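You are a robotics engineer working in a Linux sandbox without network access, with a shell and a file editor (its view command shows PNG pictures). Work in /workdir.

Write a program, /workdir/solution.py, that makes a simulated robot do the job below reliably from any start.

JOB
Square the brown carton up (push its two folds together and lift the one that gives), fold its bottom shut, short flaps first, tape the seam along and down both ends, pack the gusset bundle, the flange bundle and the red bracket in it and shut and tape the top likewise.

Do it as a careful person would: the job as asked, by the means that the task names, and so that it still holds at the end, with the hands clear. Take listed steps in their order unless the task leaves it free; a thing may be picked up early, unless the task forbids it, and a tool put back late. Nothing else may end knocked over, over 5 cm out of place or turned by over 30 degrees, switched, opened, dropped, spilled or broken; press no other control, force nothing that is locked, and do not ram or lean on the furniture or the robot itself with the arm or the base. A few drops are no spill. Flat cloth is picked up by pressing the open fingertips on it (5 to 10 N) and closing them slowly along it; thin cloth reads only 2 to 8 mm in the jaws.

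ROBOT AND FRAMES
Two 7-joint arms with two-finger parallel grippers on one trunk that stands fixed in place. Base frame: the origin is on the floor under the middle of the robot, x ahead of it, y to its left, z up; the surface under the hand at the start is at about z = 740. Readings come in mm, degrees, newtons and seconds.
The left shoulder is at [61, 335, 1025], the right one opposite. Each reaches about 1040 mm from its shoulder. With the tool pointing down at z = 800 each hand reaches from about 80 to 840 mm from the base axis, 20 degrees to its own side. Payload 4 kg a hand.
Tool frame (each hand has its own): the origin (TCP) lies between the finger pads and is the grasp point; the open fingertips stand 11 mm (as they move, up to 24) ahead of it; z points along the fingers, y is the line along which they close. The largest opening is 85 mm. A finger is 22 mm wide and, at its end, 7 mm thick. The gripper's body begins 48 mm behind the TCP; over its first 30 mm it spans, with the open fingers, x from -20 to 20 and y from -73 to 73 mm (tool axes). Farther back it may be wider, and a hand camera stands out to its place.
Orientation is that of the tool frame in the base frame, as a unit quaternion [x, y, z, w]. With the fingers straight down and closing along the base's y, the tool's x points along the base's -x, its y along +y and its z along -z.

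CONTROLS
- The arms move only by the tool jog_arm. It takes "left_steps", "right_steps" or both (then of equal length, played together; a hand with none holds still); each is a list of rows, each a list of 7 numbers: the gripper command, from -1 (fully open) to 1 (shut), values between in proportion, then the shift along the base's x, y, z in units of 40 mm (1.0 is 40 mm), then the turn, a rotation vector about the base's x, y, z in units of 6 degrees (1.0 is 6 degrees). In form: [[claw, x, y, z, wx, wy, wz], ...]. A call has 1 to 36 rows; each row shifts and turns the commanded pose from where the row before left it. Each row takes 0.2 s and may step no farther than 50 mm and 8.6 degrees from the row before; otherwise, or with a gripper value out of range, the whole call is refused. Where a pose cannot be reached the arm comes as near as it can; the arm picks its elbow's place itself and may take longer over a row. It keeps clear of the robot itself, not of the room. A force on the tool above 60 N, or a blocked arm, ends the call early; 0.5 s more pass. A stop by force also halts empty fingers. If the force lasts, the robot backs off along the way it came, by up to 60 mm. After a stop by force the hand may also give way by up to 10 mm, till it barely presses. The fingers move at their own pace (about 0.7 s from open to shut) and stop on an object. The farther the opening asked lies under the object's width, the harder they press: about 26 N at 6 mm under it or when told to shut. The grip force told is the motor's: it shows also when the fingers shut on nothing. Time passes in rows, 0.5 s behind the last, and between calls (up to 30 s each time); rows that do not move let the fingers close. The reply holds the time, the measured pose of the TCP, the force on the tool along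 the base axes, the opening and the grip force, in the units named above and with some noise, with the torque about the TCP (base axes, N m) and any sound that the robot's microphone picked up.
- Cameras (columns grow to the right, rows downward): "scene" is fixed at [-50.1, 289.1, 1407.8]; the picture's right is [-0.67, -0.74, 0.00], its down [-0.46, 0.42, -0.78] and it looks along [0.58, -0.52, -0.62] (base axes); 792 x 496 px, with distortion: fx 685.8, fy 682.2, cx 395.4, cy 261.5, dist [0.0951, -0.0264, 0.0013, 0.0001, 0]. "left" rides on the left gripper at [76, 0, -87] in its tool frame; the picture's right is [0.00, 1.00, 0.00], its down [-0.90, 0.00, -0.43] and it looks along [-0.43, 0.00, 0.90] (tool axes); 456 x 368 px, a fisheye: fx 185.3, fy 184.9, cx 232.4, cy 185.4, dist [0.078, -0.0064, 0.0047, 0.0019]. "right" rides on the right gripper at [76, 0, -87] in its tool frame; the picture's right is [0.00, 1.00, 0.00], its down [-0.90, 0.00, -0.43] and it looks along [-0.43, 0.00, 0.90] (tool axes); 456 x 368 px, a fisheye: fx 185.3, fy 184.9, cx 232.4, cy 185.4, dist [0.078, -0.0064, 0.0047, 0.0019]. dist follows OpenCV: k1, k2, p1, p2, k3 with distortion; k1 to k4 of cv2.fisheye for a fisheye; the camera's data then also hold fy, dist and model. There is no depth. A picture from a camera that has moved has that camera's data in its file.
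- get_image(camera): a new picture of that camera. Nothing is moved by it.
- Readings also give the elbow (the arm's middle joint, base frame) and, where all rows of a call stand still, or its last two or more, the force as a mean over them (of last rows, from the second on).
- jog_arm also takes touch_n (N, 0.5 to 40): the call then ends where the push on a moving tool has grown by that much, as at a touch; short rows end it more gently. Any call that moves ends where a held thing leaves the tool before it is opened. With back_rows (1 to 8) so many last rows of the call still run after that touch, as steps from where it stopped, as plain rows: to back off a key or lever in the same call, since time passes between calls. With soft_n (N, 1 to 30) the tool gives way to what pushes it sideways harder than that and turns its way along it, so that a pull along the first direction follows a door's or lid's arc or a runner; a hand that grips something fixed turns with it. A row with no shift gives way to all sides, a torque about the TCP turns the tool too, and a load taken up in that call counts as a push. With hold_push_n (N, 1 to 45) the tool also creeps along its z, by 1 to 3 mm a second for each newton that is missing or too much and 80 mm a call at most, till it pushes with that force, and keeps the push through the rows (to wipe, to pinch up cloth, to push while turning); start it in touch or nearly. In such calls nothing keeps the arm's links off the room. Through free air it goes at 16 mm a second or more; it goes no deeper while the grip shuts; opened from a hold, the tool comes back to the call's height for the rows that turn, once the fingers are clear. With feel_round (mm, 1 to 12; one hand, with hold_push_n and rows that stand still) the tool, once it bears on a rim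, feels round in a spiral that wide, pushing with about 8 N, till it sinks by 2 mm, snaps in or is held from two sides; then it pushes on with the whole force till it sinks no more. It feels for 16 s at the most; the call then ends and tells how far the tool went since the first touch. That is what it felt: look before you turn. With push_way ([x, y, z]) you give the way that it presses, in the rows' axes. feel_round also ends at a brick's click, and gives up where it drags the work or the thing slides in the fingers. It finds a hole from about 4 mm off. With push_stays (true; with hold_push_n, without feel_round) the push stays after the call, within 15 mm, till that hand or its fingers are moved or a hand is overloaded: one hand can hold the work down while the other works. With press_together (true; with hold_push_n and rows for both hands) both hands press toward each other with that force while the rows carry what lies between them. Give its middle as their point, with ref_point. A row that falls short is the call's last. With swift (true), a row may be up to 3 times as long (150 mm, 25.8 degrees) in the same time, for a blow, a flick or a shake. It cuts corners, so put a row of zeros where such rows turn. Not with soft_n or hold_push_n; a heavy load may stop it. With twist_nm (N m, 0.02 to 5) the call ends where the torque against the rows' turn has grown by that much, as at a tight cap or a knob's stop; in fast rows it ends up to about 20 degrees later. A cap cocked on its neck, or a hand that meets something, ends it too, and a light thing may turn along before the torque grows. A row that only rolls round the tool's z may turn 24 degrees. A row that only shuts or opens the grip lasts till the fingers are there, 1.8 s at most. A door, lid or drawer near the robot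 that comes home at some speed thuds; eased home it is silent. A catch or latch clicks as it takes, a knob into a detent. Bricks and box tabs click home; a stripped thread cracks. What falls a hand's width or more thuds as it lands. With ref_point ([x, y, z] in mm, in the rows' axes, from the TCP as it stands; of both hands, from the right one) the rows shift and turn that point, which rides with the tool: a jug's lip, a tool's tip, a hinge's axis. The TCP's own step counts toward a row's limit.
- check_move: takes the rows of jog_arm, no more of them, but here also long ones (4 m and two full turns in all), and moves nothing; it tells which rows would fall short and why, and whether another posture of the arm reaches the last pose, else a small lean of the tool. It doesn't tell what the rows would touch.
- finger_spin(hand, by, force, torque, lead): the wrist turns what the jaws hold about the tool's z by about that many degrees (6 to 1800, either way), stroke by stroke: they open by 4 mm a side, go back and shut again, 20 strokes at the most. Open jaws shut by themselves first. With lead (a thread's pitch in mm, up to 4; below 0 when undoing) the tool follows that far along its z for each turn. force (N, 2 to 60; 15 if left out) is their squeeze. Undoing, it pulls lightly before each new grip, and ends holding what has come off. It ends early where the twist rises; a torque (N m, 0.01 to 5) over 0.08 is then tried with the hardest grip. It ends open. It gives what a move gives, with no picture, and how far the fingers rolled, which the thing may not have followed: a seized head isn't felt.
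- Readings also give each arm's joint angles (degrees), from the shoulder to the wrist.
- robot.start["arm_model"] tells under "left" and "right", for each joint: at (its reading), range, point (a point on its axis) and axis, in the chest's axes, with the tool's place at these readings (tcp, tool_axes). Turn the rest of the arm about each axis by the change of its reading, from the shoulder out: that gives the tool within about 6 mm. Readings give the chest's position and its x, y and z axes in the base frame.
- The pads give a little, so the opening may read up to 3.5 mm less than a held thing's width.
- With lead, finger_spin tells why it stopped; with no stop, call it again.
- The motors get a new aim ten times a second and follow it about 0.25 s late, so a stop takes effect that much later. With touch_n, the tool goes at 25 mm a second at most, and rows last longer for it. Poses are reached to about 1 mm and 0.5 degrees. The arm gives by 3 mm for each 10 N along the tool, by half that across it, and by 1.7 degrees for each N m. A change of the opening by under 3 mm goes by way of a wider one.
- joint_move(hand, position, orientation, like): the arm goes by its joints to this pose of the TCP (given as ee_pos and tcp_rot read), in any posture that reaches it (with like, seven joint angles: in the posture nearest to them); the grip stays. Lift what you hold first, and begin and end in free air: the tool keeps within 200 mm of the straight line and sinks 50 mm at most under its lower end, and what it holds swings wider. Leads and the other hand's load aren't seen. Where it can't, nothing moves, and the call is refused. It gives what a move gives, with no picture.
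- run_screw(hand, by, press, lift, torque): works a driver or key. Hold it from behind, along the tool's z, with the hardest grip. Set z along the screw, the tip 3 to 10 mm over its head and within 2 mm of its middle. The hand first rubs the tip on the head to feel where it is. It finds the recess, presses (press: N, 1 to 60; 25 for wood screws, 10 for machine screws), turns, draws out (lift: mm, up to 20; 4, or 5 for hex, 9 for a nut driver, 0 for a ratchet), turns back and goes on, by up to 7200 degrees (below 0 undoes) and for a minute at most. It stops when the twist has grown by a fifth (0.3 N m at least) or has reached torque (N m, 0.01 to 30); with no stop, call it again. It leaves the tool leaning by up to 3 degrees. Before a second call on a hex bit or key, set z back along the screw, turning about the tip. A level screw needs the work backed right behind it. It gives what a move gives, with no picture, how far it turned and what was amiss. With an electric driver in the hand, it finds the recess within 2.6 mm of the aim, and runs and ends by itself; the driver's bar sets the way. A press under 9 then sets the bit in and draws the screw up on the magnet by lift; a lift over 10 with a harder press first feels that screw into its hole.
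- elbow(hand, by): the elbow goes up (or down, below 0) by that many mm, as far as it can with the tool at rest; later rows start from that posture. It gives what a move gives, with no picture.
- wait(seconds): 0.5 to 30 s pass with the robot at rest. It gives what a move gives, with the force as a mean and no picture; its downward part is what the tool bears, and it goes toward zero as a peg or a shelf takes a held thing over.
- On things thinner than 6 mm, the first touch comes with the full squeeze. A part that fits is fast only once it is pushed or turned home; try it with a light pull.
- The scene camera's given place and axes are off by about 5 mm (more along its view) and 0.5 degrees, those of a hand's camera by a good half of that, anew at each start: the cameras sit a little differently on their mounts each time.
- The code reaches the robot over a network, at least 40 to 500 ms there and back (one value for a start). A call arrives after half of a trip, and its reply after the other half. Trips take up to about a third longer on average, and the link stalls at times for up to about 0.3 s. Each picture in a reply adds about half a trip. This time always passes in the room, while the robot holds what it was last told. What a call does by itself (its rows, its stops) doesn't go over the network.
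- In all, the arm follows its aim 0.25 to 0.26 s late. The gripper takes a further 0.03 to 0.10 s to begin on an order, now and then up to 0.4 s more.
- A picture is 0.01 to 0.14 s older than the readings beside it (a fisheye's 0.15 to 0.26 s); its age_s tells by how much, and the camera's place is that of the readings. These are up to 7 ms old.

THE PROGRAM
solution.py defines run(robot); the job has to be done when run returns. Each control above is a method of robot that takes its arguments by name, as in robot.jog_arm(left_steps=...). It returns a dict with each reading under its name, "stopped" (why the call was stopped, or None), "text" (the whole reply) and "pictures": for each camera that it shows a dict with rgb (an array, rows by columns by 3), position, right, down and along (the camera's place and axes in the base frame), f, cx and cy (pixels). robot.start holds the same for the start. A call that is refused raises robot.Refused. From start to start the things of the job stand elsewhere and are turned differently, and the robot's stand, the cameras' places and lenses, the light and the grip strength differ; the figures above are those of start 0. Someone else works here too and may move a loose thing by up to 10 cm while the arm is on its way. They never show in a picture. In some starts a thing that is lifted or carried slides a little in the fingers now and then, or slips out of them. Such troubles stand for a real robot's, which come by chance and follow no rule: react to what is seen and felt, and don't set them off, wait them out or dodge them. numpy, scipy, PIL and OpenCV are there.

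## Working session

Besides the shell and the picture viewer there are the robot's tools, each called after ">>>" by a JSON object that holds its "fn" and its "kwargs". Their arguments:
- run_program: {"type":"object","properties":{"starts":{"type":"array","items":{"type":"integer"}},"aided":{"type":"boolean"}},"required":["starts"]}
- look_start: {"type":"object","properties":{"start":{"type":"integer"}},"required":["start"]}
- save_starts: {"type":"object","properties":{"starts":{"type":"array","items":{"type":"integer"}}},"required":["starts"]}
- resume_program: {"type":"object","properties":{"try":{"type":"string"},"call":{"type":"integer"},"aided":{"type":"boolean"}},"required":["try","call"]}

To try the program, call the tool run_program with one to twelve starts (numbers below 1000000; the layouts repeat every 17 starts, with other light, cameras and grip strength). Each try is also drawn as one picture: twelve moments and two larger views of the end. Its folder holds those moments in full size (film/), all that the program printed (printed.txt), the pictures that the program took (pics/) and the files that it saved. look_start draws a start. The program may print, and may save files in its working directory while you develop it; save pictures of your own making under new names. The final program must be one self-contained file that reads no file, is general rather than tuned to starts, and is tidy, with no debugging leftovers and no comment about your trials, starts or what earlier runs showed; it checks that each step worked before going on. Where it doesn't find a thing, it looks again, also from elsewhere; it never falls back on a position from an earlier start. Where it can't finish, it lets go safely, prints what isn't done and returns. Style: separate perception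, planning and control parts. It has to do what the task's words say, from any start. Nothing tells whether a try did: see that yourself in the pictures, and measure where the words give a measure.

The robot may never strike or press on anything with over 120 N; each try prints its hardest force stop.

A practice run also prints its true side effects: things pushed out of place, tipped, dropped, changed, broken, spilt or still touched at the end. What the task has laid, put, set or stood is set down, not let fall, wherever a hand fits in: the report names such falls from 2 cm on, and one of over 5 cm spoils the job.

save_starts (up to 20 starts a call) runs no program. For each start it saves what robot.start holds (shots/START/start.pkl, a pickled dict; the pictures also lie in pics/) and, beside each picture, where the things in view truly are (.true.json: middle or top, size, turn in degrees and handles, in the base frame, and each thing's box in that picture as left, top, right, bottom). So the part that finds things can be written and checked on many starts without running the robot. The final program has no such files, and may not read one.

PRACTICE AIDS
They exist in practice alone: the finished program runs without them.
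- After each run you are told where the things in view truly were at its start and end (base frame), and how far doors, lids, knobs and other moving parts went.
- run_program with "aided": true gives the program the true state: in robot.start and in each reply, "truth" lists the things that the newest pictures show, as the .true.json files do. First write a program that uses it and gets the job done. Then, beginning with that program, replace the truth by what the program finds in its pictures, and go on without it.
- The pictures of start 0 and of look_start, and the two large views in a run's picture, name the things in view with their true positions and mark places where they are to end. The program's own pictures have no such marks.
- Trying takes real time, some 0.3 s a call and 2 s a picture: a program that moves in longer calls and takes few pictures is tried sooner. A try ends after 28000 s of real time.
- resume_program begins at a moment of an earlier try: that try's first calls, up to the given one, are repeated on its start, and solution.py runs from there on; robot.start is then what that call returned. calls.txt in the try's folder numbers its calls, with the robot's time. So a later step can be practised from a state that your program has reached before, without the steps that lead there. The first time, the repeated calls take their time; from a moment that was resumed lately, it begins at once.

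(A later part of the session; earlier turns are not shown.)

```bash
cd /workdir; cat src/f_control.py src/z_dev.py
```

```text
# =============================================================================================
# Control
# =============================================================================================
ROW_TIME, ROW_SHIFT, ROW_TURN, MOST_ROWS = 0.2, 40.0, 6.0, 36


class Arms:
    """Turns hand paths into robot calls and keeps track of where the hands were told to be."""

    def __init__(self, robot):
        self.robot = robot
        self.reading = robot.start
        self.model = {hand: ArmModel(robot.start, hand) for hand in HANDS}
        self.aim = {hand: self.pose(hand)._replace(gap=FULL_GAP) for hand in HANDS}
        self.mount_error = {hand: mount_error(robot.start["pictures"][hand], self.pose(hand))
                            for hand in HANDS}
        self.heard = ""
        self.emptied_over = {}      # the point of the bench over which each hand last lost its load

    # ---- readings
    def pose(self, hand):
        return Pose(np.array(self.reading[hand + "_ee_pos"]),
                    Rotation.from_quat(self.reading[hand + "_tcp_rot"]).as_matrix(), self.gap(hand))

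    def force(self, hand):
        return np.array(self.reading[hand + "_force"])

    def joints(self, hand):
        return np.array(self.reading[hand + "_joint angles"])

    def gap(self, hand):
        return self.reading[hand + "_opening"]

    def squeeze(self, hand):
        return self.reading[hand + "_gripper_force"]

    def holds(self, hand):
        return self.gap(hand) > 12 and self.squeeze(hand) > 4

    def view(self, hand):
        picture = self.robot.get_image(camera=hand)["pictures"][hand]
        return View(picture, self.pose(hand), self.mount_error[hand])

    def note(self, reading):
        loaded = [hand for hand in HANDS if self.holds(hand)]
        self.reading = reading
        self.heard += " " + str(reading.get("heard") or "")
        for hand in loaded:
            if not self.holds(hand):
                self.emptied_over[hand] = np.array([*self.pose(hand).p[:2], BENCH])

    def wait(self, seconds):
        self.note(self.robot.wait(seconds=seconds))

    def take_aim_from_readings(self, *hands):
        for hand in hands:
            self.aim[hand] = self.pose(hand)._replace(gap=self.aim[hand].gap)

    # ---- motion
    def rows(self, paths, speed, turn, rest):
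        """Rows that play the hands' paths together, and the aims that they end at."""
        aim, rows = {hand: self.aim[hand] for hand in paths}, {hand: [] for hand in paths}
        for goals in zip(*paths.values()):
            steps = {hand: (goal.p - aim[hand].p, turn_between(aim[hand].R, goal.R))
                     for hand, goal in zip(paths, goals)}
            time = max(max(np.linalg.norm(shift) / speed, np.linalg.norm(spin) / turn)
                       for shift, spin in steps.values())
            count = max(1, int(np.ceil(time / ROW_TIME - 1e-6)))
            for hand, goal in zip(paths, goals):
                aim[hand] = goal._replace(gap=aim[hand].gap if goal.gap is None else goal.gap)
                shift, spin = steps[hand]
                row = [1 - 2 * aim[hand].gap / FULL_GAP,
                       *(shift / count / ROW_SHIFT), *(spin / count / ROW_TURN)]
                rows[hand] += [[float(v) for v in row]] * count
        for hand in paths:
            rows[hand] += [rows[hand][-1][:1] + [0.0] * 6] * rest
        return rows, aim

    def move(self, paths, speed=100, turn=25, rest=3, **options):
        """Play paths {hand: pose or poses}. Returns why the robot stopped early, or None."""
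        paths = {hand: [path] if isinstance(path, Pose) else path for hand, path in paths.items()}
        rows, aim = self.rows(paths, speed, turn, rest)
        for first in range(0, len(next(iter(rows.values()))), MOST_ROWS):
            steps = {hand + "_steps": rows[hand][first:first + MOST_ROWS] for hand in rows}
            self.note(self.robot.jog_arm(**steps, **options))
            if self.reading["stopped"]:
                break
        self.aim.update(aim)
        if self.reading["stopped"]:
            self.take_aim_from_readings(*HANDS)
        elif "out of reach" in self.reading["text"]:
            self.take_aim_from_readings(*paths)
            return "out of reach"
        return self.reading["stopped"]

    def play(self, paths, **options):
        """Play paths that must run to their end."""
        stop = self.move(paths, **options)
        if stop:
            raise Trouble(f"a hand was stopped ({stop})")

    def fly(self, goals, speed=220, turn=40, rest=3):
        flights = {hand: self.model[hand].flight(self.joints(hand), self.aim[hand], goal)
                   for hand, goal in goals.items()}
        count = max(map(len, flights.values()))
        return self.move({hand: resampled(self.aim[hand], flight, count)
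                          for hand, flight in flights.items()}, speed, turn, rest)

    def go(self, goals, **options):
        """Take hands through free air to {hand: pose}, and make sure that they get there."""
        for _ in range(4):
            stop = self.fly(goals, **options)
            if stop and "limit" in stop:
                raise Trouble(f"a hand met something on its way ({stop})")
            off = [hand for hand, goal in goals.items()
                   if np.linalg.norm(self.pose(hand).p - goal.p) > 4
                   or np.linalg.norm(turn_between(self.pose(hand).R, goal.R)) > 1.2]
            if not off:
                return
            self.take_aim_from_readings(*off)
        raise Trouble(f"the {off[0]} hand cannot get to where it is needed")

    def descend(self, goals):
        """Move into a narrow place, ready to stop at anything that is in the way."""
        if self.move(goals, touch_n=9):
            raise Trouble("something is in the way of the fingers")

    def grip(self, hand, gap, rest=4):
        self.move({hand: self.aim[hand]._replace(gap=gap)}, rest=rest)

    def rise(self, *hands):
        """Lift hands to where they pass over everything on the bench."""
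        goals = {hand: self.model[hand].raised(self.aim[hand]) for hand in hands
                 if self.aim[hand].p[2] < CLEAR_HEIGHT - 20}
        if goals:
            self.move(goals, speed=220, rest=0)

    def prepare(self, paths):
        """Take hands over the top to the first of {hand: poses}, in postures that suit them all."""
        self.rise(*paths)
        highs = {hand: self.model[hand].raised(path[0]) for hand, path in paths.items()}
        for hand, path in paths.items():
            model, q, aim = self.model[hand], self.joints(hand), self.aim[hand]
            room = model.ease(q, [aim, *model.flight(q, aim, highs[hand]), *path])
            if room < 10:
                posture, best = model.best_posture([highs[hand], *path])
                if best > room + 2:
                    self.change_posture(hand, highs[hand], posture)
        firsts = {hand: path[0] for hand, path in paths.items()}
        if any(np.linalg.norm(highs[hand].p - firsts[hand].p) > 1 for hand in paths):
            self.fly(highs, rest=0)
        self.go(firsts)

    def swing_elbow(self, hand, swivel):
        posture = self.model[hand].posture(self.aim[hand], swivel)
        if np.abs(posture - self.joints(hand)).max() > 10:
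            self.change_posture(hand, self.aim[hand], posture)

    def change_posture(self, hand, pose, like):
        try:
            self.note(self.robot.joint_move(
                hand=hand, position=pose.p.tolist(), like=like.tolist(),
                orientation=Rotation.from_matrix(pose.R).as_quat().tolist()))
        except self.robot.Refused:
            return
        self.aim[hand] = pose._replace(gap=self.aim[hand].gap)
        if self.reading["stopped"]:
            self.take_aim_from_readings(*HANDS)


class Roller:
    """Runs the roller of the held gun over the carton.

    The robot keeps up the push by itself. Each roll goes on from where the last one ended, so
    what the hand creeps for that carries over and makes up for errors in what was seen.
    """

    def __init__(self, arms, carton, hold, roll):
        self.arms, self.carton, self.hold, self.roll = arms, carton, hold, roll
        self.weight, self.gap = arms.force("right") * Z, arms.gap("right")

    def drift(self, hand):
        return hand.p - hand_for_roll(self.carton, self.roll, self.hold).p

    def glide(self, *rolls, rest=3, **options):
        drift, path = self.drift(self.arms.aim["right"]), []
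        for goal in rolls:
            count = int(abs(goal.pitch - self.roll.pitch) / 3) + 1
            path += [hand_for_roll(self.carton,
                                   Roll(*(a + k * (b - a) for a, b in zip(self.roll, goal))),
                                   self.hold) for k in np.linspace(0, 1, count + 1)[1:]]
            self.roll = goal
        self.arms.play({"right": [shifted(pose, drift) for pose in path]},
                       speed=30, turn=14, rest=rest, **options)
        if abs(self.arms.gap("right") - self.gap) > 6:
            raise Trouble("the tape gun has given way in the fingers")
        if np.linalg.norm(self.drift(self.arms.pose("right"))) > 28:
            raise Trouble("the roller does not meet the carton where it should")

    def press(self, *rolls):
        """Roll on through these, pushing as each says."""
        for roll in rolls:
            wanted, normal = np.linalg.norm(roll.push), self.carton.R @ unit(roll.push)
            for _ in range(3):
                self.glide(roll, rest=5, push_way=(-normal).tolist(), hold_push_n=float(wanted))
                if (self.arms.force("right") - self.weight) @ normal > 0.7 * wanted:
                    break


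def resampled(start, path, count):
    """The path from `start` as `count` evenly spread poses."""
    poses = [start] + path
    marks = np.linspace(0, len(path), count + 1)[1:]
    firsts = np.minimum(marks.astype(int), len(path) - 1)
    return [between(poses[i], poses[i + 1], mark - i) for i, mark in zip(firsts, marks)]




# ======================================= DEV ==================================================
import pickle, os, glob, sys, traceback, time
np.set_printoptions(precision=1, suppress=True, linewidth=200)
_LOG = open('log.txt', 'a')
def log(*a): _LOG.write(" ".join(map(str, a)) + "\n"); _LOG.flush()
_print = print
def print(*a): _print(*a); log('PRINT', *a)
def _pack(v):
    if isinstance(v, tuple): return ('T', type(v).__name__, tuple(v))
    if isinstance(v, dict): return ('D', [(_pack(k), _pack(x)) for k, x in v.items()])
    return ('V', v)
def _unpack(v):
    return globals()[v[1]](*v[2]) if v[0] == 'T' else {_unpack(k): _unpack(x) for k, x in v[1]} if v[0] == 'D' else v[1]
class Spy:
    def __init__(s, robot, n=0):
        s.r = robot; s.Refused = robot.Refused; s.start = dict(robot.start); s.n = n; s.T = {}; s.job = None; s.fresh = {}; s.tag = ''
        s.truth(s.start); os.makedirs('st', exist_ok=True); os.makedirs('ds', exist_ok=True)
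    def truth(s, r):
        if r.get('truth'): s.fresh = {t['name'].replace('brown carton ', ''): t for t in r['truth']}; s.T.update(s.fresh)
    def save(s):
        j = s.job
        if j: pickle.dump((_pack({k: v for k, v in vars(j.arms).items() if k in ('aim', 'mount_error', 'emptied_over')}), _pack({k: v for k, v in vars(j).items() if k not in ("arms", "steps")})), open(f'st/{s.n}.pkl', 'wb'))
    def __getattr__(s, name):
        def call(**kw):
            s.save()
            try: r = getattr(s.r, name)(**kw)
            except s.Refused as e: log('REFUSED', name, e); raise
            s.n += 1; s.truth(r)
            names = []; f = sys._getframe(1)
            while f:
                if (hasattr(_Job, f.f_code.co_name) and f.f_code.co_name not in ('attempt', 'perform')) or f.f_code.co_name == 'press': names.append(f.f_code.co_name)
                f = f.f_back
            s.tag = '<'.join(names[:2])
            if name == 'get_image':
                h = kw['camera']; pic = dict(r['pictures'][h]); rgb = pic.pop('rgb'); cv2.imwrite(f'ds/{s.n}.png', np.ascontiguousarray(rgb[..., ::-1])); j = s.job
                pickle.dump(dict(pic=pic, camera=h, tag='<'.join(names), truth=s.fresh, hand=tuple(j.arms.pose(h)), error=j.arms.mount_error[h],
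                                 carton=tuple(j.carton), shape=j.shape and tuple(j.shape)), open(f'ds/{s.n}.pkl', 'wb'))
                return r
            hs = [h for h in HANDS if h + '_steps' in kw or kw.get('hand') == h] or HANDS
            msg = f"[{s.n}] {s.tag}{'' if name=='jog_arm' else ' '+name} {r['t']:.0f}s"
            for h in hs: msg += f" | {h[0]} {np.array(r[h+'_ee_pos']).round().astype(int)} F{np.array(r[h+'_force'])} g{r[h+'_opening']:.0f}/{r[h+'_gripper_force']:.0f} q{np.array(r[h+'_joint angles']).round().astype(int)}"
            head = ' / '.join(l for l in r['text'].split('\n') if l and not l.startswith(('t: ', 'left_', 'right_', 'chest', 'truth', 'left joints', 'right joints', 'stops so far')))[:130]
            log(' '.join(msg.split()).replace('[ ', '['), ('!! ' + head) if head else '')
            return r
        return call
def true_carton(T, guess):
    P = lambda k, f='centre': np.array(T[k][f], float)
    shear = next((v for v in (T.get('left wall', {}).get('now'), T.get('right wall', {}).get('now'), 180 - T['back wall']['now'] if 'back wall' in T else None) if v is not None), None)
    if 'brown carton' not in T: return None
    b = T['brown carton']; yaw = nearest_turn(b['yaw'], guess.yaw, 180)
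    if b['tilt'] < 45: return Place(np.array([*b['centre'][:2], BENCH]), yaw), Shape(LYING, 2.0 if shear is None else shear)
    z = b['centre'][2]; end = 'bottom' if z > 830 else 'top'
    sh = 90.0 if shear is None else shear
    if end == 'top': sh = 180 - sh
    o = P('brown carton') + (heading(yaw + 90) * 77 + heading(yaw) * 75 * cos(sh)) * (1 if end == 'bottom' else -1)
    if 'left wall' in T and 'right wall' in T: o = (P('left wall') + P('right wall')) / 2
    ang = lambda ks: (lambda v: float(np.mean(v)) if v else None)([T[f'{k} {end} flap']['now'] for k in ks if f'{k} {end} flap' in T])
    s, l = ang(('left', 'right')), ang(('front', 'back')); st = INVERTED if end == 'bottom' else UPRIGHT
    return Place(np.array([*o[:2], st]), yaw), Shape(st, sh, 90.0 if s is None else s, 0.0 if l is None else l, bool(l and l > 80))
def true_hold(g, hand):
    o = hand.R.T @ (np.array(g['centre']) - hand.p); h = hand.R.T @ (np.array(g['handles'][0]) - hand.p); d = o - h
    b = np.degrees(np.arctan2(d[2], d[0])); p = -gun_hold(b, 0, 0).R @ o
    return b, p
def _pl(p): return p and f'{p.origin.round().astype(int)} {p.yaw:.1f}'
def watch(spy):
    G = globals(); old = {k: G[k] for k in ('sure_of', 'find_carton', 'find_gun', 'find_gun_face_down', 'find_hold', 'find_good', 'area_packed', 'tape_contrasts')}; S = []
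    def sure_of(fits, least): S.append([round(float(f[0]), 2) for f in sorted(fits, key=lambda f: -f[0])[:2]]); return old['sure_of'](fits, least)
    def err(p, q): return f' ERR {q.local(p.origin).round().astype(int)} {nearest_turn(p.yaw - q.yaw, 0, 180):.1f}' if p else f' TRUE {_pl(q)}'
    def thing(name): g = spy.fresh.get(name); return g and Place(np.array(g['centre'], float), g['yaw'])
    def find_carton(views, guess, shapes, *a):
        S.clear(); r = old['find_carton'](views, guess, shapes, *a); t = true_carton(spy.fresh, r[0] if r else guess)
        log(f'   @{spy.n} carton', S, r and _pl(r[0]), r and np.round(r[1][1:]).astype(int), (err(r and r[0], t[0]) + f' {np.round(t[1][1:4]).astype(int)}') if t else ''); return r
    def find_gun(view):
        S.clear(); r = old['find_gun'](view); t = thing('red tape gun'); log(f'   @{spy.n} gun', S, _pl(r), err(r, t) + f" tilt {spy.fresh['red tape gun']['tilt']}" if t else ''); return r
    def find_gun_face_down(view):
        S.clear(); r = old['find_gun_face_down'](view); t = thing('red tape gun'); log(f'   @{spy.n} gun-down', S, _pl(r), err(r, t) + f" tilt {spy.fresh['red tape gun']['tilt']}" if t else ''); return r
    def find_hold(view):
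        S.clear(); r = old['find_hold'](view); g = spy.fresh.get('red tape gun')
        log(f'   @{spy.n} hold', S, r and (round(float(slant_of(r)), 1), r.p), ('TRUE %.1f %s' % true_hold(g, view.hand)) if g else ''); return r
    def find_good(good, *a):
        S.clear(); r = old['find_good'](good, *a); t = thing(good.name); log(f'   @{spy.n} {good.name}', S, _pl(r), err(r, t) + f" tilt {spy.fresh[good.name]['tilt']}" if t else ''); return r
    def area_packed(*a): r = old['area_packed'](*a); log(f'   @{spy.n} area', a[0], round(r)); return r
    def tape_contrasts(*a):
        r = old['tape_contrasts'](*a)
        if sys._getframe(1).f_code.co_name == 'is_taped': log(f'   @{spy.n} tape', (r * 100).round().astype(int))
        return r
    G.update({k: v for k, v in locals().items() if k in old})
_Job = Job
def drive(robot, src=None, n=0, first=0, last=99):
    """Run steps first..last, optionally resuming from call n of run src."""
    spy = Spy(robot, n)
    if src:
        S = pickle.load(open('/workdir/shots/0/start.pkl', 'rb')); spy.start.setdefault('arm_model', S['arm_model']); spy.start['pictures'] = S['pictures']
        globals()['mount_error'] = lambda *a: np.zeros(3)
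    job = _Job(spy); spy.job = job; watch(spy); log('mount', job.arms.mount_error)
    if src:
        a, j = pickle.load(open(glob.glob(f'/workdir/runs/{src}/st/{n}.pkl')[0], 'rb'))
        vars(job.arms).update(_unpack(a)); vars(job).update(_unpack(j))
    steps = job.steps()
    def wrap(i, step):
        def go():
            log(f'=== step {i} {step.name} from call {spy.n}'); step.act()
        return step._replace(act=go)
    job.steps = lambda: [wrap(i, s) for i, s in enumerate(steps) if first <= i <= last]
    class J(_Job):
        def __new__(cls, robot): return job
    globals()['Job'] = J
    try: _run(spy)
    except Exception: log(traceback.format_exc()); raise
    finally: spy.save(); globals()['Job'] = _Job
_run = run
```

```bash
cd /workdir; sed -n 1,300p src/g_steps.py
```

```text
# =============================================================================================
# The job
# =============================================================================================
OTHER = {"left": "right", "right": "left"}
ATTEMPTS = 5

SEARCH_PATTERN = np.array([[0, 0, 0], [-30, 130, 0], [-30, -130, 0], [110, 0, 0], [-110, 0, 0],
                           [110, -260, 0], [110, 260, 0]])

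# act() tries the step; done() looks whether it has worked; needed: later steps depend on it.
Step = namedtuple("Step", "name act done needed", defaults=[True])


class Worker:
    """What the parts of the job share: the arms, and the carton as it was last seen."""

    def __init__(self, robot):
        self.arms = Arms(robot)
        self.carton, self.shape = at_height(FOLDING_SPOT, LYING), None

    def search(self, hand, around, find, name):
        """Look down at a point, then at points beside it, till find(view, aside) gives something."""
        for aside in SEARCH_PATTERN:
            self.arms.prepare({OTHER[hand]: [parked(OTHER[hand])],
                               hand: [looking(self.arms.model[hand], around + aside)]})
            found = find(self.arms.view(hand), aside)
            if found:
                return found
        raise Trouble(f"the {name} is not to be seen")

    def look_for_carton(self, *shapes, hand="right"):
        """Find the carton in one of these shapes, the likeliest first."""
        def find(view, aside):
            guess = Place(self.carton.origin + aside / 2, self.carton.yaw)
            return find_carton([view], guess, shapes, 90 if aside.any() else 30)

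        self.carton, self.shape = self.search(hand, self.carton.origin, find, "carton")
        return self.shape

    def carton_stayed(self, *hands):
        """Look at the carton from where the hands are: is it about where it was thought to be?"""
        before = self.carton
        found = find_carton([self.arms.view(hand) for hand in hands], before, [self.shape])
        if not found:
            self.look_for_carton(self.shape, hand="left" if self.arms.holds("right") else "right")
            return False
        self.carton, self.shape = found[0], self.shape._replace(shear=found[1].shear)
        return self.carton.agrees(before, 15, 6)

    def reach_carton(self, plan, spot=None):
        """Bring the hands to the first of the steps plan(), once the carton is seen to stay."""
        for _ in range(3):
            if spot:
                self.slide_to(spot)
            self.arms.prepare(in_turn(plan()))
            if self.carton_stayed(*plan()[0]):
                self.arms.go(plan()[0])
                return plan()[1:]
        raise Trouble("the carton does not stay where it was seen")

    def clamp(self, beside, tight):
        """Come down beside the carton's ends and press on them."""
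        self.arms.descend(beside)
        self.arms.play(tight, speed=30)
        if min(END[hand] * self.arms.force(hand) @ self.carton.along for hand in HANDS) < 3:
            self.let_go()
            raise Trouble("the carton is not between the hands")

    def let_go(self):
        """Part the hands from the carton's ends and lift them past it."""
        left, right = (self.arms.pose(hand).p for hand in HANDS)
        self.carton = at_height(Place((left + right) / 2, heading_of(right - left)), self.shape.stance)
        aims = dict(self.arms.aim)
        apart, above = ({hand: shifted(aims[hand], END[hand] * out * self.carton.along + up * Z)
                         for hand in HANDS} for out, up in ((25, 0), (45, 130)))
        if self.arms.move(apart, speed=40):
            self.arms.go(apart)
        self.arms.go(above)

    def slide_to(self, spot):
        """Slide the standing carton to a spot, unless it is there."""
        goal = at_height(spot, self.shape.stance)
        if self.carton.agrees(goal, 20, 6):
            return

        def plan():
            way = [on_the_way(self.carton, goal, k) for k in np.linspace(0, 1, 7)]
            poses = [(way[0], 138, 115), (way[0], 130, 20), *[(place, 107, 20) for place in way]]
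            return [both_hands(clamp_from_above, *pose) for pose in poses]

        beside, tight, *way = self.reach_carton(plan)
        self.clamp(beside, tight)
        self.arms.move(in_turn(way), speed=60, turn=20)
        self.let_go()


class Forming(Worker):
    """Squaring the carton, standing it up and turning it over, and folding its flaps."""

    def square(self):
        arms = self.arms
        if not self.shape:
            self.look_for_carton(FLAT)
        shear = self.shape.shear

        def plan():
            return [lifted(on_folds(self.carton, shear, -16, -16), 100),
                    on_folds(self.carton, shear, -9, -9), *squaring(self.carton, shear)[0]]

        beside, *raising = self.reach_carton(plan)
        stop = arms.move(beside, touch_n=9)
        if stop:
            if shear < 10:
                self.make_room("left" if "left hand" in stop else "right")
            raise Trouble("there was no room for the fingers beside a fold")
        arms.play(on_folds(self.carton, shear, *((18, 13) if shear < 10 else (5, 2))), speed=25)
        arms.play(in_turn(raising[:3]), speed=40, rest=2)
        arms.play(in_turn(raising[3:]), speed=60)
        self.carton = squaring(self.carton, shear)[1]
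        arms.move({"right": shifted(raising[-1]["right"], 48 * Z + 15 * self.carton.along)}, speed=30)
        arms.move({"right": shifted(arms.aim["right"], 60 * Z),
                   "left": shifted(arms.aim["left"], 100 * Z - 30 * self.carton.along)})

    def make_room(self, hand):
        """Press on the flat carton and draw it away from what lies beside this hand's fold."""
        before, self.carton = self.carton, self.carton.moved(-16 * END[hand])
        self.arms.play(in_turn([lifted(self.arms.aim, 40), on_flat_carton(before, 15)]), rest=0)
        self.arms.play(in_turn([on_flat_carton(before, 0), on_flat_carton(self.carton, 0),
                                on_flat_carton(self.carton, 20)]), speed=20)

    def is_square(self):
        return self.look_for_carton(*ON_ITS_SIDE).shear > SQUARE_ENOUGH

    def carry(self, stages, spot=None):
        """Clamp the carton between the hands, take it through stages() and set it down."""
        def clamps(stage, half):
            return both_hands(clamp_from_side, stage[0], half, *stage[1:])

        def plan():
            first, *others = stages()
            return [lifted(clamps((*first[:2], first[2] + 15), 145), 110), clamps(first, 135),
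                    *[clamps(stage, 105) for stage in (first, *others)]]

        beside, tight, *way, down = self.reach_carton(plan, spot)
        self.clamp(beside, tight)
        if not self.arms.move(in_turn(way), turn=28):
            self.arms.move(down, speed=15, touch_n=4)
        self.let_go()

    def stand_up(self):
        if self.shape.shear < SQUARE_ENOUGH:
            self.square()
        else:
            self.carry(lambda: standing_up(self.carton, self.shape.shear))

    def is_inverted(self):
        return self.look_for_carton(Shape(INVERTED), *ON_ITS_SIDE).stance == INVERTED

    def turn_over(self):
        if self.shape.stance == LYING:
            self.stand_up()
        else:
            self.carry(lambda: turning_over(self.carton), FOLDING_SPOT)

    def is_upright(self):
        return self.look_for_carton(Shape(UPRIGHT), shut(INVERTED), shut(LYING)).stance == UPRIGHT

    def fold(self, on_flap, start, angle, rest):
        """Fold two facing flaps past `rest`, hold them there to set the creases, and let go."""
        def steps(first, last):
            angles = np.linspace(first, last, int(abs(last - first) / 12) + 2)
            return [both_hands(on_flap, self.carton, a) for a in angles]

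        def plan():
            beside = both_hands(on_flap, self.carton, start, 20)
            return [lifted(beside, 95), beside, *steps(start, angle)]

        beside, *folding = self.reach_carton(plan, FOLDING_SPOT)
        self.arms.descend(beside)
        self.arms.play(in_turn(folding), speed=60)
        self.arms.wait(20)
        self.arms.move(in_turn(steps(angle, rest - 10)), speed=60)
        self.arms.move(lifted(self.arms.aim, 90), speed=150)

    def fold_short(self):
        """The top flaps are not pushed as deep as the bottom ones, for the goods lie under them."""
        deepest = 160 if self.shape.stance == INVERTED else 144
        self.fold(on_short_flap, np.clip(self.shape.short, 0, 70), deepest, SHORT_REST)

    def short_are_folded(self):
        shapes = [Shape(self.shape.stance, 90, short) for short in (SHORT_REST, 60, 30, 0)]
        return self.look_for_carton(*shapes).short > SHORT_REST - 12

    def fold_long(self):
        self.fold(on_long_flap, np.clip(self.shape.long, 0, 30), 96, LONG_REST)

    def long_are_folded(self):
        shapes = [Shape(self.shape.stance, 90, SHORT_REST, long) for long in (LONG_REST, 25, 0)]
        return self.look_for_carton(*shapes).long > LONG_REST - 11


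class Taping(Worker):
    """Taking the tape gun, running it over the seam and putting it back."""

    def __init__(self, robot):
        super().__init__(robot)
        self.gun_near = GUN_SIDE    # where to look for the gun
        self.gun_home = None        # where it was taken from, till it is seen to lie there again
        self.hold = None
        self.light_gap = 20.0
        self.taped = set()          # the stances in which a strip has been laid in one piece

    def tape(self):
        self.return_gun()
        self.slide_to(TAPING_SPOT)
        self.take_gun()
        try:
            self.bring_gun_to_seam()
            self.lay_tape()
        except Trouble:
            self.withdraw()
            raise
        self.put_gun_down()

    def is_taped(self):
        """Look at the seam from above and from both ends; a glare hides tape only in one view."""
        ajar = [Shape(self.shape.stance, 90, SHORT_REST, long) for long in (LONG_REST, 75)]
        shape = self.look_for_carton(shut(self.shape.stance), *ajar)
        if not (shape.shut and shape.stance in self.taped):
            return False
        from_above = tape_contrasts([self.arms.view("right")], self.carton)
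        self.reach_carton(lambda: [both_hands(clamp_from_above, self.carton, 130, 150, FULL_GAP)])
        from_ends = tape_contrasts([self.arms.view(hand) for hand in HANDS], self.carton)
        return np.maximum(from_above, from_ends).min() >= TAPE_CONTRAST

    def return_gun(self):
        """Bring the gun back to where it lay, if it has fallen somewhere else."""
        if self.gun_is_back():
            return
        place, face = self.look_for_gun()
        if face == FACE_DOWN:
            self.right_gun(place)
        else:
            self.take_gun()
            over_home = hand_on_gun(gun_on_tip(self.gun_home, 25), self.hold)
            self.arms.rise("right")
            self.arms.go({"right": self.arms.model["right"].raised(over_home)}, turn=30)
            self.put_gun_down()

    def gun_is_back(self):
        if self.gun_home:
            place, face = self.look_for_gun()
            self.note_gun(face == FACE_UP and place)
        return not self.gun_home

    def look_for_gun(self):
        def find(view, _):
            for face, find_so in ((FACE_UP, find_gun), (FACE_DOWN, find_gun_face_down)):
                place = find_so(view)
                if place:
                    self.gun_near = place.origin
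                    return place, face

        return self.search("right", self.gun_near, find, "tape gun")

    def right_gun(self, place):
        """Turn the gun that lies face down over, end over end, and leave it where it belongs."""
        arms = self.arms
        (on_end, *lifting), flight, laying = way_to_right_gun(arms.model["right"], place, self.gun_home)
        arms.prepare({"right": [shifted(on_end, 90 * Z)._replace(gap=55), on_end, *lifting,
                                *flight, *laying]})
        arms.descend({"right": on_end})
        self.grip_lightly()
        arms.move({"right": lifting}, speed=80)
        arms.grip("right", 0)
        arms.move({"right": flight}, speed=150, turn=30)
        if arms.holds("right"):
            arms.move({"right": shifted(laying[0], -15 * Z)}, speed=25, touch_n=4)
            arms.grip("right", self.light_gap)
            arms.move({"right": laying[1:4]}, speed=25, hold_push_n=4)
            arms.take_aim_from_readings("right")
            arms.move({"right": laying[4:]}, speed=60)
        arms.grip("right", 45)
        self.gun_near = arms.emptied_over["right"]

    def note_gun(self, place):
        if place:
            self.gun_near = place.origin
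            if place.agrees(self.gun_home, 25, 15):
                self.gun_home = None

    def take_gun(self):
        arms, grip = self.arms, gun_hold(GRIP_SLANT, -48, 4)
        for _ in range(3):
            place, face = self.look_for_gun()
            if face == FACE_DOWN:
                self.gun_home = self.gun_home or place
                raise Trouble("the tape gun lies face down")
            on_handle = hand_on_gun(gun_on_tip(place, 0), grip, 45)
            arms.prepare({"right": [shifted(on_handle, -110 * on_handle.R[:, 2]), on_handle,
```

```bash
cd /workdir; sed -n 300,560p src/g_steps.py; cat pv.py sm.sh show.sh fakeall.sh
```

```text
            arms.prepare({"right": [shifted(on_handle, -110 * on_handle.R[:, 2]), on_handle,
                                    shifted(on_handle, 250 * Z)]})
            seen = find_gun(arms.view("right"))
            if seen and seen.agrees(place, 15, 6):
                break
        else:
            raise Trouble("the tape gun does not stay where it was seen")
        on_handle = hand_on_gun(gun_on_tip(seen, 0), grip, 45)
        arms.go({"right": shifted(on_handle, -60 * on_handle.R[:, 2])})
        arms.descend({"right": on_handle})
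        self.grip_lightly()
        self.gun_home, self.hold = self.gun_home or seen, grip
        # In a light grip the gun droops as it is lifted, till its handle rests against the hand.
        arms.play({"right": [hand_on_gun(gun_on_tip(seen, pitch), grip)._replace(R=on_handle.R)
                             for pitch in (10, 20, 29)]}, speed=60)
        arms.grip("right", 0)
        arms.play({"right": shifted(arms.aim["right"], 120 * Z)})
        self.see_hold()

    def grip_lightly(self):
        gap = self.light_gap
        for _ in range(3):
            self.arms.grip("right", gap)
            if self.arms.squeeze("right") > 7:
                self.light_gap = gap
                return
            gap -= 0.3 * (9 - self.arms.squeeze("right"))
        self.arms.grip("right", 45)
        raise Trouble("the tape gun's handle is not between the fingers")

    def see_hold(self):
        hold = self.arms.holds("right") and find_hold(self.arms.view("right"))
        if not hold:
            raise Trouble("the tape gun is not seen in the hand")
        self.hold = hold

    def put_gun_down(self):
        """Lay the gun where it was taken from, if the hand still has it."""
        arms = self.arms
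        if not self.hold:
            return

        def on_tip(share):
            pitch = max(0.0, slant_of(self.hold) - GRIP_SLANT)
            R = hand_on_gun(gun_on_tip(self.gun_home, pitch), self.hold).R
            return hand_on_gun(gun_on_tip(self.gun_home, share * pitch), self.hold)._replace(R=R)

        if arms.holds("right"):
            arms.go({"right": shifted(on_tip(1), 140 * Z)}, turn=30)
        if arms.holds("right"):
            self.hold = find_hold(arms.view("right")) or self.hold
            arms.go({"right": shifted(on_tip(1), 15 * Z)})
        if arms.holds("right"):
            arms.move({"right": shifted(on_tip(1), -2 * Z)}, speed=30)
            arms.grip("right", self.light_gap)
            arms.move({"right": [on_tip(share) for share in (0.7, 0.4, 0.2, 0.05)]}, speed=50)
        arms.grip("right", 45)
        self.hold, self.gun_near = None, arms.emptied_over["right"]
        if arms.aim["right"].p[2] < BENCH + 100:
            arms.move({"right": shifted(arms.aim["right"], -110 * arms.aim["right"].R[:, 2])})
            self.note_gun(find_gun(arms.view("right")))

    def withdraw(self):
        """Take the gun off the carton, and then the left hand that may be pinning it."""
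        arms, hold = self.arms, self.hold
        arms.take_aim_from_readings("right")
        aim = arms.aim["right"]
        along, _, up = self.carton.local(aim.p + aim.R @ hold.R.T @ (ROLLER - hold.p))
        away = shifted(aim, np.clip(along / 6, -20, 20) * self.carton.along + 10 * Z)
        arms.move({"right": [away, shifted(away, Z * max(0.0, 110 - up))]}, speed=60)
        arms.rise("left")

    def hold_shut(self, along):
        """Press both long flaps down with the left hand; that also pins the carton."""
        up = -6
        for _ in range(6):
            self.arms.play({"left": holding_down(self.carton, along, up)}, speed=50)
            push = self.arms.force("left")[2]
            if push > 14:
                return
            up -= np.clip(17 - push, 2, 8)
        raise Trouble("the left hand does not find the carton's top")

    def leave_top(self, along):
        for up, across in ((30, 0), (60, -130)):
            self.arms.go({"left": holding_down(self.carton, along, up, across)}, speed=100)

    def bring_gun_to_seam(self):
        arms = self.arms
        self.reach_carton(lambda: [{"left": looking(arms.model["left"], self.carton.origin)}])
        if not self.carton.agrees(at_height(TAPING_SPOT, self.shape.stance), 30, 8):
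            raise Trouble("the carton has been moved from where it is to be taped")
        arms.prepare({"left": [holding_down(self.carton, 75, 70, -150),
                               holding_down(self.carton, 75, -20)]})
        way = [hand_for_roll(self.carton, roll, self.hold) for roll in TO_SEAM]
        arms.go({"right": way[0]}, turn=30)
        if not arms.holds("right"):
            raise Trouble("the tape gun has slipped out of the hand")
        arms.swing_elbow("right", TAPING_SWIVEL)
        arms.play({"right": way[1:]}, speed=150, turn=30)
        self.see_hold()
        if slant_of(self.hold) < 35:
            raise Trouble("the tape gun has turned in the fingers")
        arms.go({"right": hand_for_roll(self.carton, TO_SEAM[-1], self.hold)})

    def lay_tape(self):
        arms = self.arms
        arms.go({"left": holding_down(self.carton, 75, 70)})
        self.hold_shut(75)
        arms.wait(1.5)
        roller = Roller(arms, self.carton, self.hold, TO_SEAM[-1])
        roller.press(*FIRST_TAIL)
        arms.heard = ""
        roller.press(*OVER_FIRST_EDGE)
        self.leave_top(75)
        roller.press(*ALONG_SEAM)
        roller.glide(*TO_EDGE)
        arms.go({"left": holding_down(self.carton, 0, 30)})
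        self.hold_shut(0)
        roller.glide(*ROUND_EDGE)
        roller.press(*DOWN_SECOND_END)
        if "snap" not in arms.heard:
            self.taped.add(self.shape.stance)
        roller.press(*SECOND_TAIL)
        arms.heard = ""
        for roll in CUTTING:
            roller.press(roll)
            if "snap" in arms.heard:
                break
        roller.glide(FROM_SEAM[0])
        arms.take_aim_from_readings("right")
        self.leave_top(0)
        arms.go({"left": parked("left")})
        arms.play({"right": [hand_for_roll(self.carton, roll, self.hold) for roll in FROM_SEAM[1:]]},
                  speed=150, turn=30)


class Packing(Worker):
    """Taking the goods and setting them in the carton."""

    def __init__(self, robot):
        super().__init__(robot)
        self.filled = {good.colour: 0.0 for good in GOODS}      # areas seen in the carton
        self.dropped = {}                                       # where a good left the hand

    def pack(self, good):
        self.slide_to(FOLDING_SPOT)
        place, side = self.take_good(good)

        def in_carton(up):
            return in_slot(good, self.carton, side, up)

        try:
            for _ in range(3):
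                self.arms.go({"left": in_carton(200)})
                if self.carton_stayed("left"):
                    break
        except Trouble:
            self.set_down(good, partial(on_good, good, place))
            raise
        self.set_down(good, in_carton)

    def is_packed(self, good):
        self.look_for_carton(Shape(UPRIGHT), hand="left")
        area = area_packed(good.colour, self.arms.view("left"), self.carton)
        if area < self.filled[good.colour] + 600:
            return False
        self.filled[good.colour] = area
        return True

    def take_good(self, good):
        arms, model = self.arms, self.arms.model["left"]

        def find(view, _=None):
            return find_good(good, view, self.carton, self.dropped.get(good))

        for _ in range(3):
            place = self.search("left", self.dropped.get(good, GOODS_SIDE), find, good.name)
            place, side, path = way_to_pack(model, good, place, self.carton)
            arms.prepare({"left": path})
            seen = find(arms.view("left"))
            if seen and good.symmetric:
                seen = Place(seen.origin, nearest_turn(seen.yaw, place.yaw, 180))
            if seen and seen.agrees(place, 15, 8):
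                break
        else:
            raise Trouble(f"the {good.name} does not stay where it was seen")
        arms.go({"left": on_good(good, seen, 45, 72)})
        arms.descend({"left": on_good(good, seen)})
        arms.grip("left", 0, rest=5)
        if not arms.holds("left"):
            raise Trouble(f"the {good.name} is not between the fingers")
        arms.move({"left": [on_good(good, seen, 50), model.raised(on_good(good, seen), CARRY_HEIGHT)]})
        return seen, side

    def set_down(self, good, pose_at):
        """Lower the good through pose_at(height) till it touches, and leave it there."""
        arms = self.arms
        if arms.holds("left"):
            arms.go({"left": pose_at(200)})
        if arms.holds("left"):
            arms.move({"left": [pose_at(95), pose_at(30)]}, speed=80)
        if arms.holds("left"):
            arms.move({"left": pose_at(-8)}, speed=25, touch_n=5)
            arms.move({"left": shifted(arms.aim["left"], Z)._replace(gap=arms.gap("left") + 11)}, rest=4)
        else:
            print(f"The {good.name} has slipped out of the hand.")
            self.dropped[good] = arms.emptied_over["left"]
        arms.move({"left": shifted(arms.aim["left"], -60 * arms.aim["left"].R[:, 2])}, speed=60)
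        arms.go({"left": pose_at(200)}, rest=3)


class Job(Forming, Taping, Packing):
    def steps(self):
        return [Step("square the carton up", self.square, self.is_square),
                Step("stand it bottom up", self.stand_up, self.is_inverted),
                *self.closing("bottom"),
                Step("turn it over", self.turn_over, self.is_upright),
                *[Step(f"pack the {good.name}", partial(self.pack, good), partial(self.is_packed, good))
                  for good in GOODS],
                *self.closing("top")]

    def closing(self, end):
        return [Step(f"fold the short {end} flaps", self.fold_short, self.short_are_folded),
                Step(f"fold the long {end} flaps", self.fold_long, self.long_are_folded),
                Step(f"tape the {end}", self.tape, self.is_taped),
                Step(f"put the tape gun back after the {end}", self.return_gun, self.gun_is_back,
                     needed=False)]

    def attempt(self, step, part):
        """Run a part of a step, once the gun is out of the hand. Trouble ends with the hands up."""
        try:
            self.put_gun_down()
            return part()
        except (Trouble, self.arms.robot.Refused) as trouble:
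            print(f"Trying to {step.name}: {trouble}.")
            self.arms.rise(*HANDS)
            return False

    def perform(self, step):
        for _ in range(ATTEMPTS):
            self.attempt(step, step.act)
            if self.attempt(step, step.done):
                return True
            print(f"Not yet done: {step.name}.")
        return False


def run(robot):
    job = Job(robot)
    undone = []
    for step in job.steps():
        if any(earlier.needed for earlier in undone) or not job.perform(step):
            undone.append(step)
    job.arms.rise(*HANDS)
    if undone:
        print("Not done: " + ", ".join(step.name for step in undone) + ".")
    else:
        print("The carton is packed, shut and taped.")
"""dev helpers for perception"""
import sys,glob,time,pickle,json; sys.path.insert(0,'/workdir')
exec(''.join(open(f).read() for f in sorted(glob.glob('/workdir/src/[a-e]_*.py'))))
import ds
from ds import get,ids,save
RUNS=['055_start0','055_start1','055_start7','055_start8','055_start9','055_start14']
def hand_of(r,h): return Pose(np.array(r[h+'_ee_pos']),Rotation.from_quat(r[h+'_tcp_rot']).as_matrix(),r[h+'_opening'])
import re,functools
@functools.lru_cache(None)
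def mount(run,h):
    s=int(run.split('start')[1]); st=pickle.load(open(f'/workdir/shots/{s}/start.pkl','rb')); p=st['pictures'][h]; H=hand_of(st,h)
    C=np.array([p[k] for k in ('right','down','along')]); return C@(H.p-p['position']), C@H.R
@functools.lru_cache(None)
def merr(s,h):
    try: C=pickle.load(open('/tmp/merr.pkl','rb'))
    except Exception: C={}
    if (s,h) not in C:
        st=pickle.load(open(f'/workdir/shots/{s}/start.pkl','rb')); C[s,h]=mount_error(st['pictures'][h],hand_of(st,h)); pickle.dump(C,open('/tmp/merr.pkl','wb'))
    return C[s,h]
def ortho(v,place,xr,yr,z,res):
    xs=np.arange(xr[0],xr[1],res); ys=np.arange(yr[0],yr[1],res)
    P=place.origin+Z*z+xs[None,:,None]*place.along-ys[:,None,None]*place.across
    uv=v.pixels(P).astype(np.float32); return cv2.remap(v.rgb,uv[...,0],uv[...,1],cv2.INTER_CUBIC)
def load(run,n):
    d=get(run,n); h=d['camera']; p=d['pic']
    if d.get('hand'): hand=Pose(*d['hand'])
    else:
        gap=85
        for l in open(f'/workdir/runs/{run}/log.txt'):
            m=re.match(r'\[(\d+)\]',l)
            if m and int(m[1])>n: break
            m=re.search(r'\| '+h[0]+r' \[[^|]*? g(-?\d+)/',l)
            if m: gap=int(m[1])
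        o,R=mount(run,h); C=np.array([p[k] for k in ('right','down','along')]); hand=Pose(p['position']+C.T@o,C.T@R,gap)
    v=View(p,hand,d['error'] if 'error' in d else merr(int(run.split('start')[1]),h)); v.rgb=p['rgb']; v.d=d; v.T=d['truth']; v.guess=Place(*d['carton']); return v
def shot(s,h):
    st=pickle.load(open(f'/workdir/shots/{s}/start.pkl','rb')); v=View(st['pictures'][h],hand_of(st,h),merr(s,h)); v.rgb=np.array(st['pictures'][h]['rgb'])
    T={}
    for f in glob.glob(f'/workdir/shots/{s}/pics/*.true.json'):
        j=json.load(open(f))
        for t in (j if isinstance(j,list) else j['things']): T[t['name'].replace('brown carton ','')]=t
    return v,T
def true_carton(T, guess):
    P = lambda k, f='centre': np.array(T[k][f], float)
    shear = next((v for v in (T.get('left wall', {}).get('now'), T.get('right wall', {}).get('now'), 180 - T['back wall']['now'] if 'back wall' in T else None) if v is not None), None)
    if 'brown carton' not in T: return None
    b = T['brown carton']; yaw = nearest_turn(b['yaw'], guess.yaw, 180)
    if b['tilt'] < 45: return Place(np.array([*b['centre'][:2], BENCH]), yaw), Shape(LYING, 2.0 if shear is None else shear)
    z = b['centre'][2]; end = 'bottom' if z > 830 else 'top'
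    sh=90.0 if shear is None else shear
    if end=='top': sh=180-sh
    o = P('brown carton') + (heading(yaw + 90) * 77 + heading(yaw)*75*cos(sh)) * (1 if end == 'bottom' else -1)
    if 'left wall' in T and 'right wall' in T: o = (P('left wall') + P('right wall')) / 2
    ang = lambda ks: (lambda v: float(np.mean(v)) if v else None)([T[f'{k} {end} flap']['now'] for k in ks if f'{k} {end} flap' in T])
    s, l = ang(('left', 'right')), ang(('front', 'back')); st=INVERTED if end=='bottom' else UPRIGHT
    return Place(np.array([*o[:2],st]), yaw), Shape(st, sh, 90.0 if s is None else s, 0.0 if l is None else l, bool(l and l>80))
def overlay(v,sk,k=2,col=(0,255,255),im=None,text=None,allp=False):
    if im is None: im=cv2.resize(v.rgb,None,fx=k,fy=k,interpolation=cv2.INTER_CUBIC)
    seen=v.sees(sk)|allp
    for p in v.pixels(sk.points[seen]): cv2.circle(im,(int((p[0]+.5)*k),int((p[1]+.5)*k)),1 if k>1 else 0,col,-1)
    if text: cv2.putText(im,text,(2,14),0,.5,(255,255,0),1)
    return im
#!/bin/bash
# sm.sh run-prefix...: steps, stops and prints only
for r in "$@"; do for d in /workdir/runs/${r}*; do echo "## $(basename $d)"; grep -E "^===|!!|PRINT|REFUSED|Error|File" $d/log.txt | grep -v "heard: rip$" | sed -E 's/ q\[[^]]*\]//g' | cut -c1-${W:-210}; done; done
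show () 
{ 
    sed -E 's/ q\[[^]]*\]//g; s/<lay_tape//; s/; the commanded.*//' runs/$1/log.txt | awk -v a=$2 -v b=$3 'match($0,/^\[([0-9]+)\]/){n=substr($0,2,RLENGTH-2)+0} n>=a && n<=b' | cut -c1-${4:-140}
}
#!/bin/bash
cd /workdir; L=${@:-0 1 2 3 4 5 6 7 8 9 10 11 12 13 14 15 16}
for n in $L; do echo $n; done | xargs -P2 -I{} sh -c 'python3 fake.py {} > /tmp/fk{}.txt 2>&1'; for n in $L; do echo "#$n $(tail -3 /tmp/fk$n.txt | cut -c1-32 | tr '\n' ' ')"; head -n -3 /tmp/fk$n.txt | cut -c1-190 | grep -v "packed, shut" | tail -6; done
```

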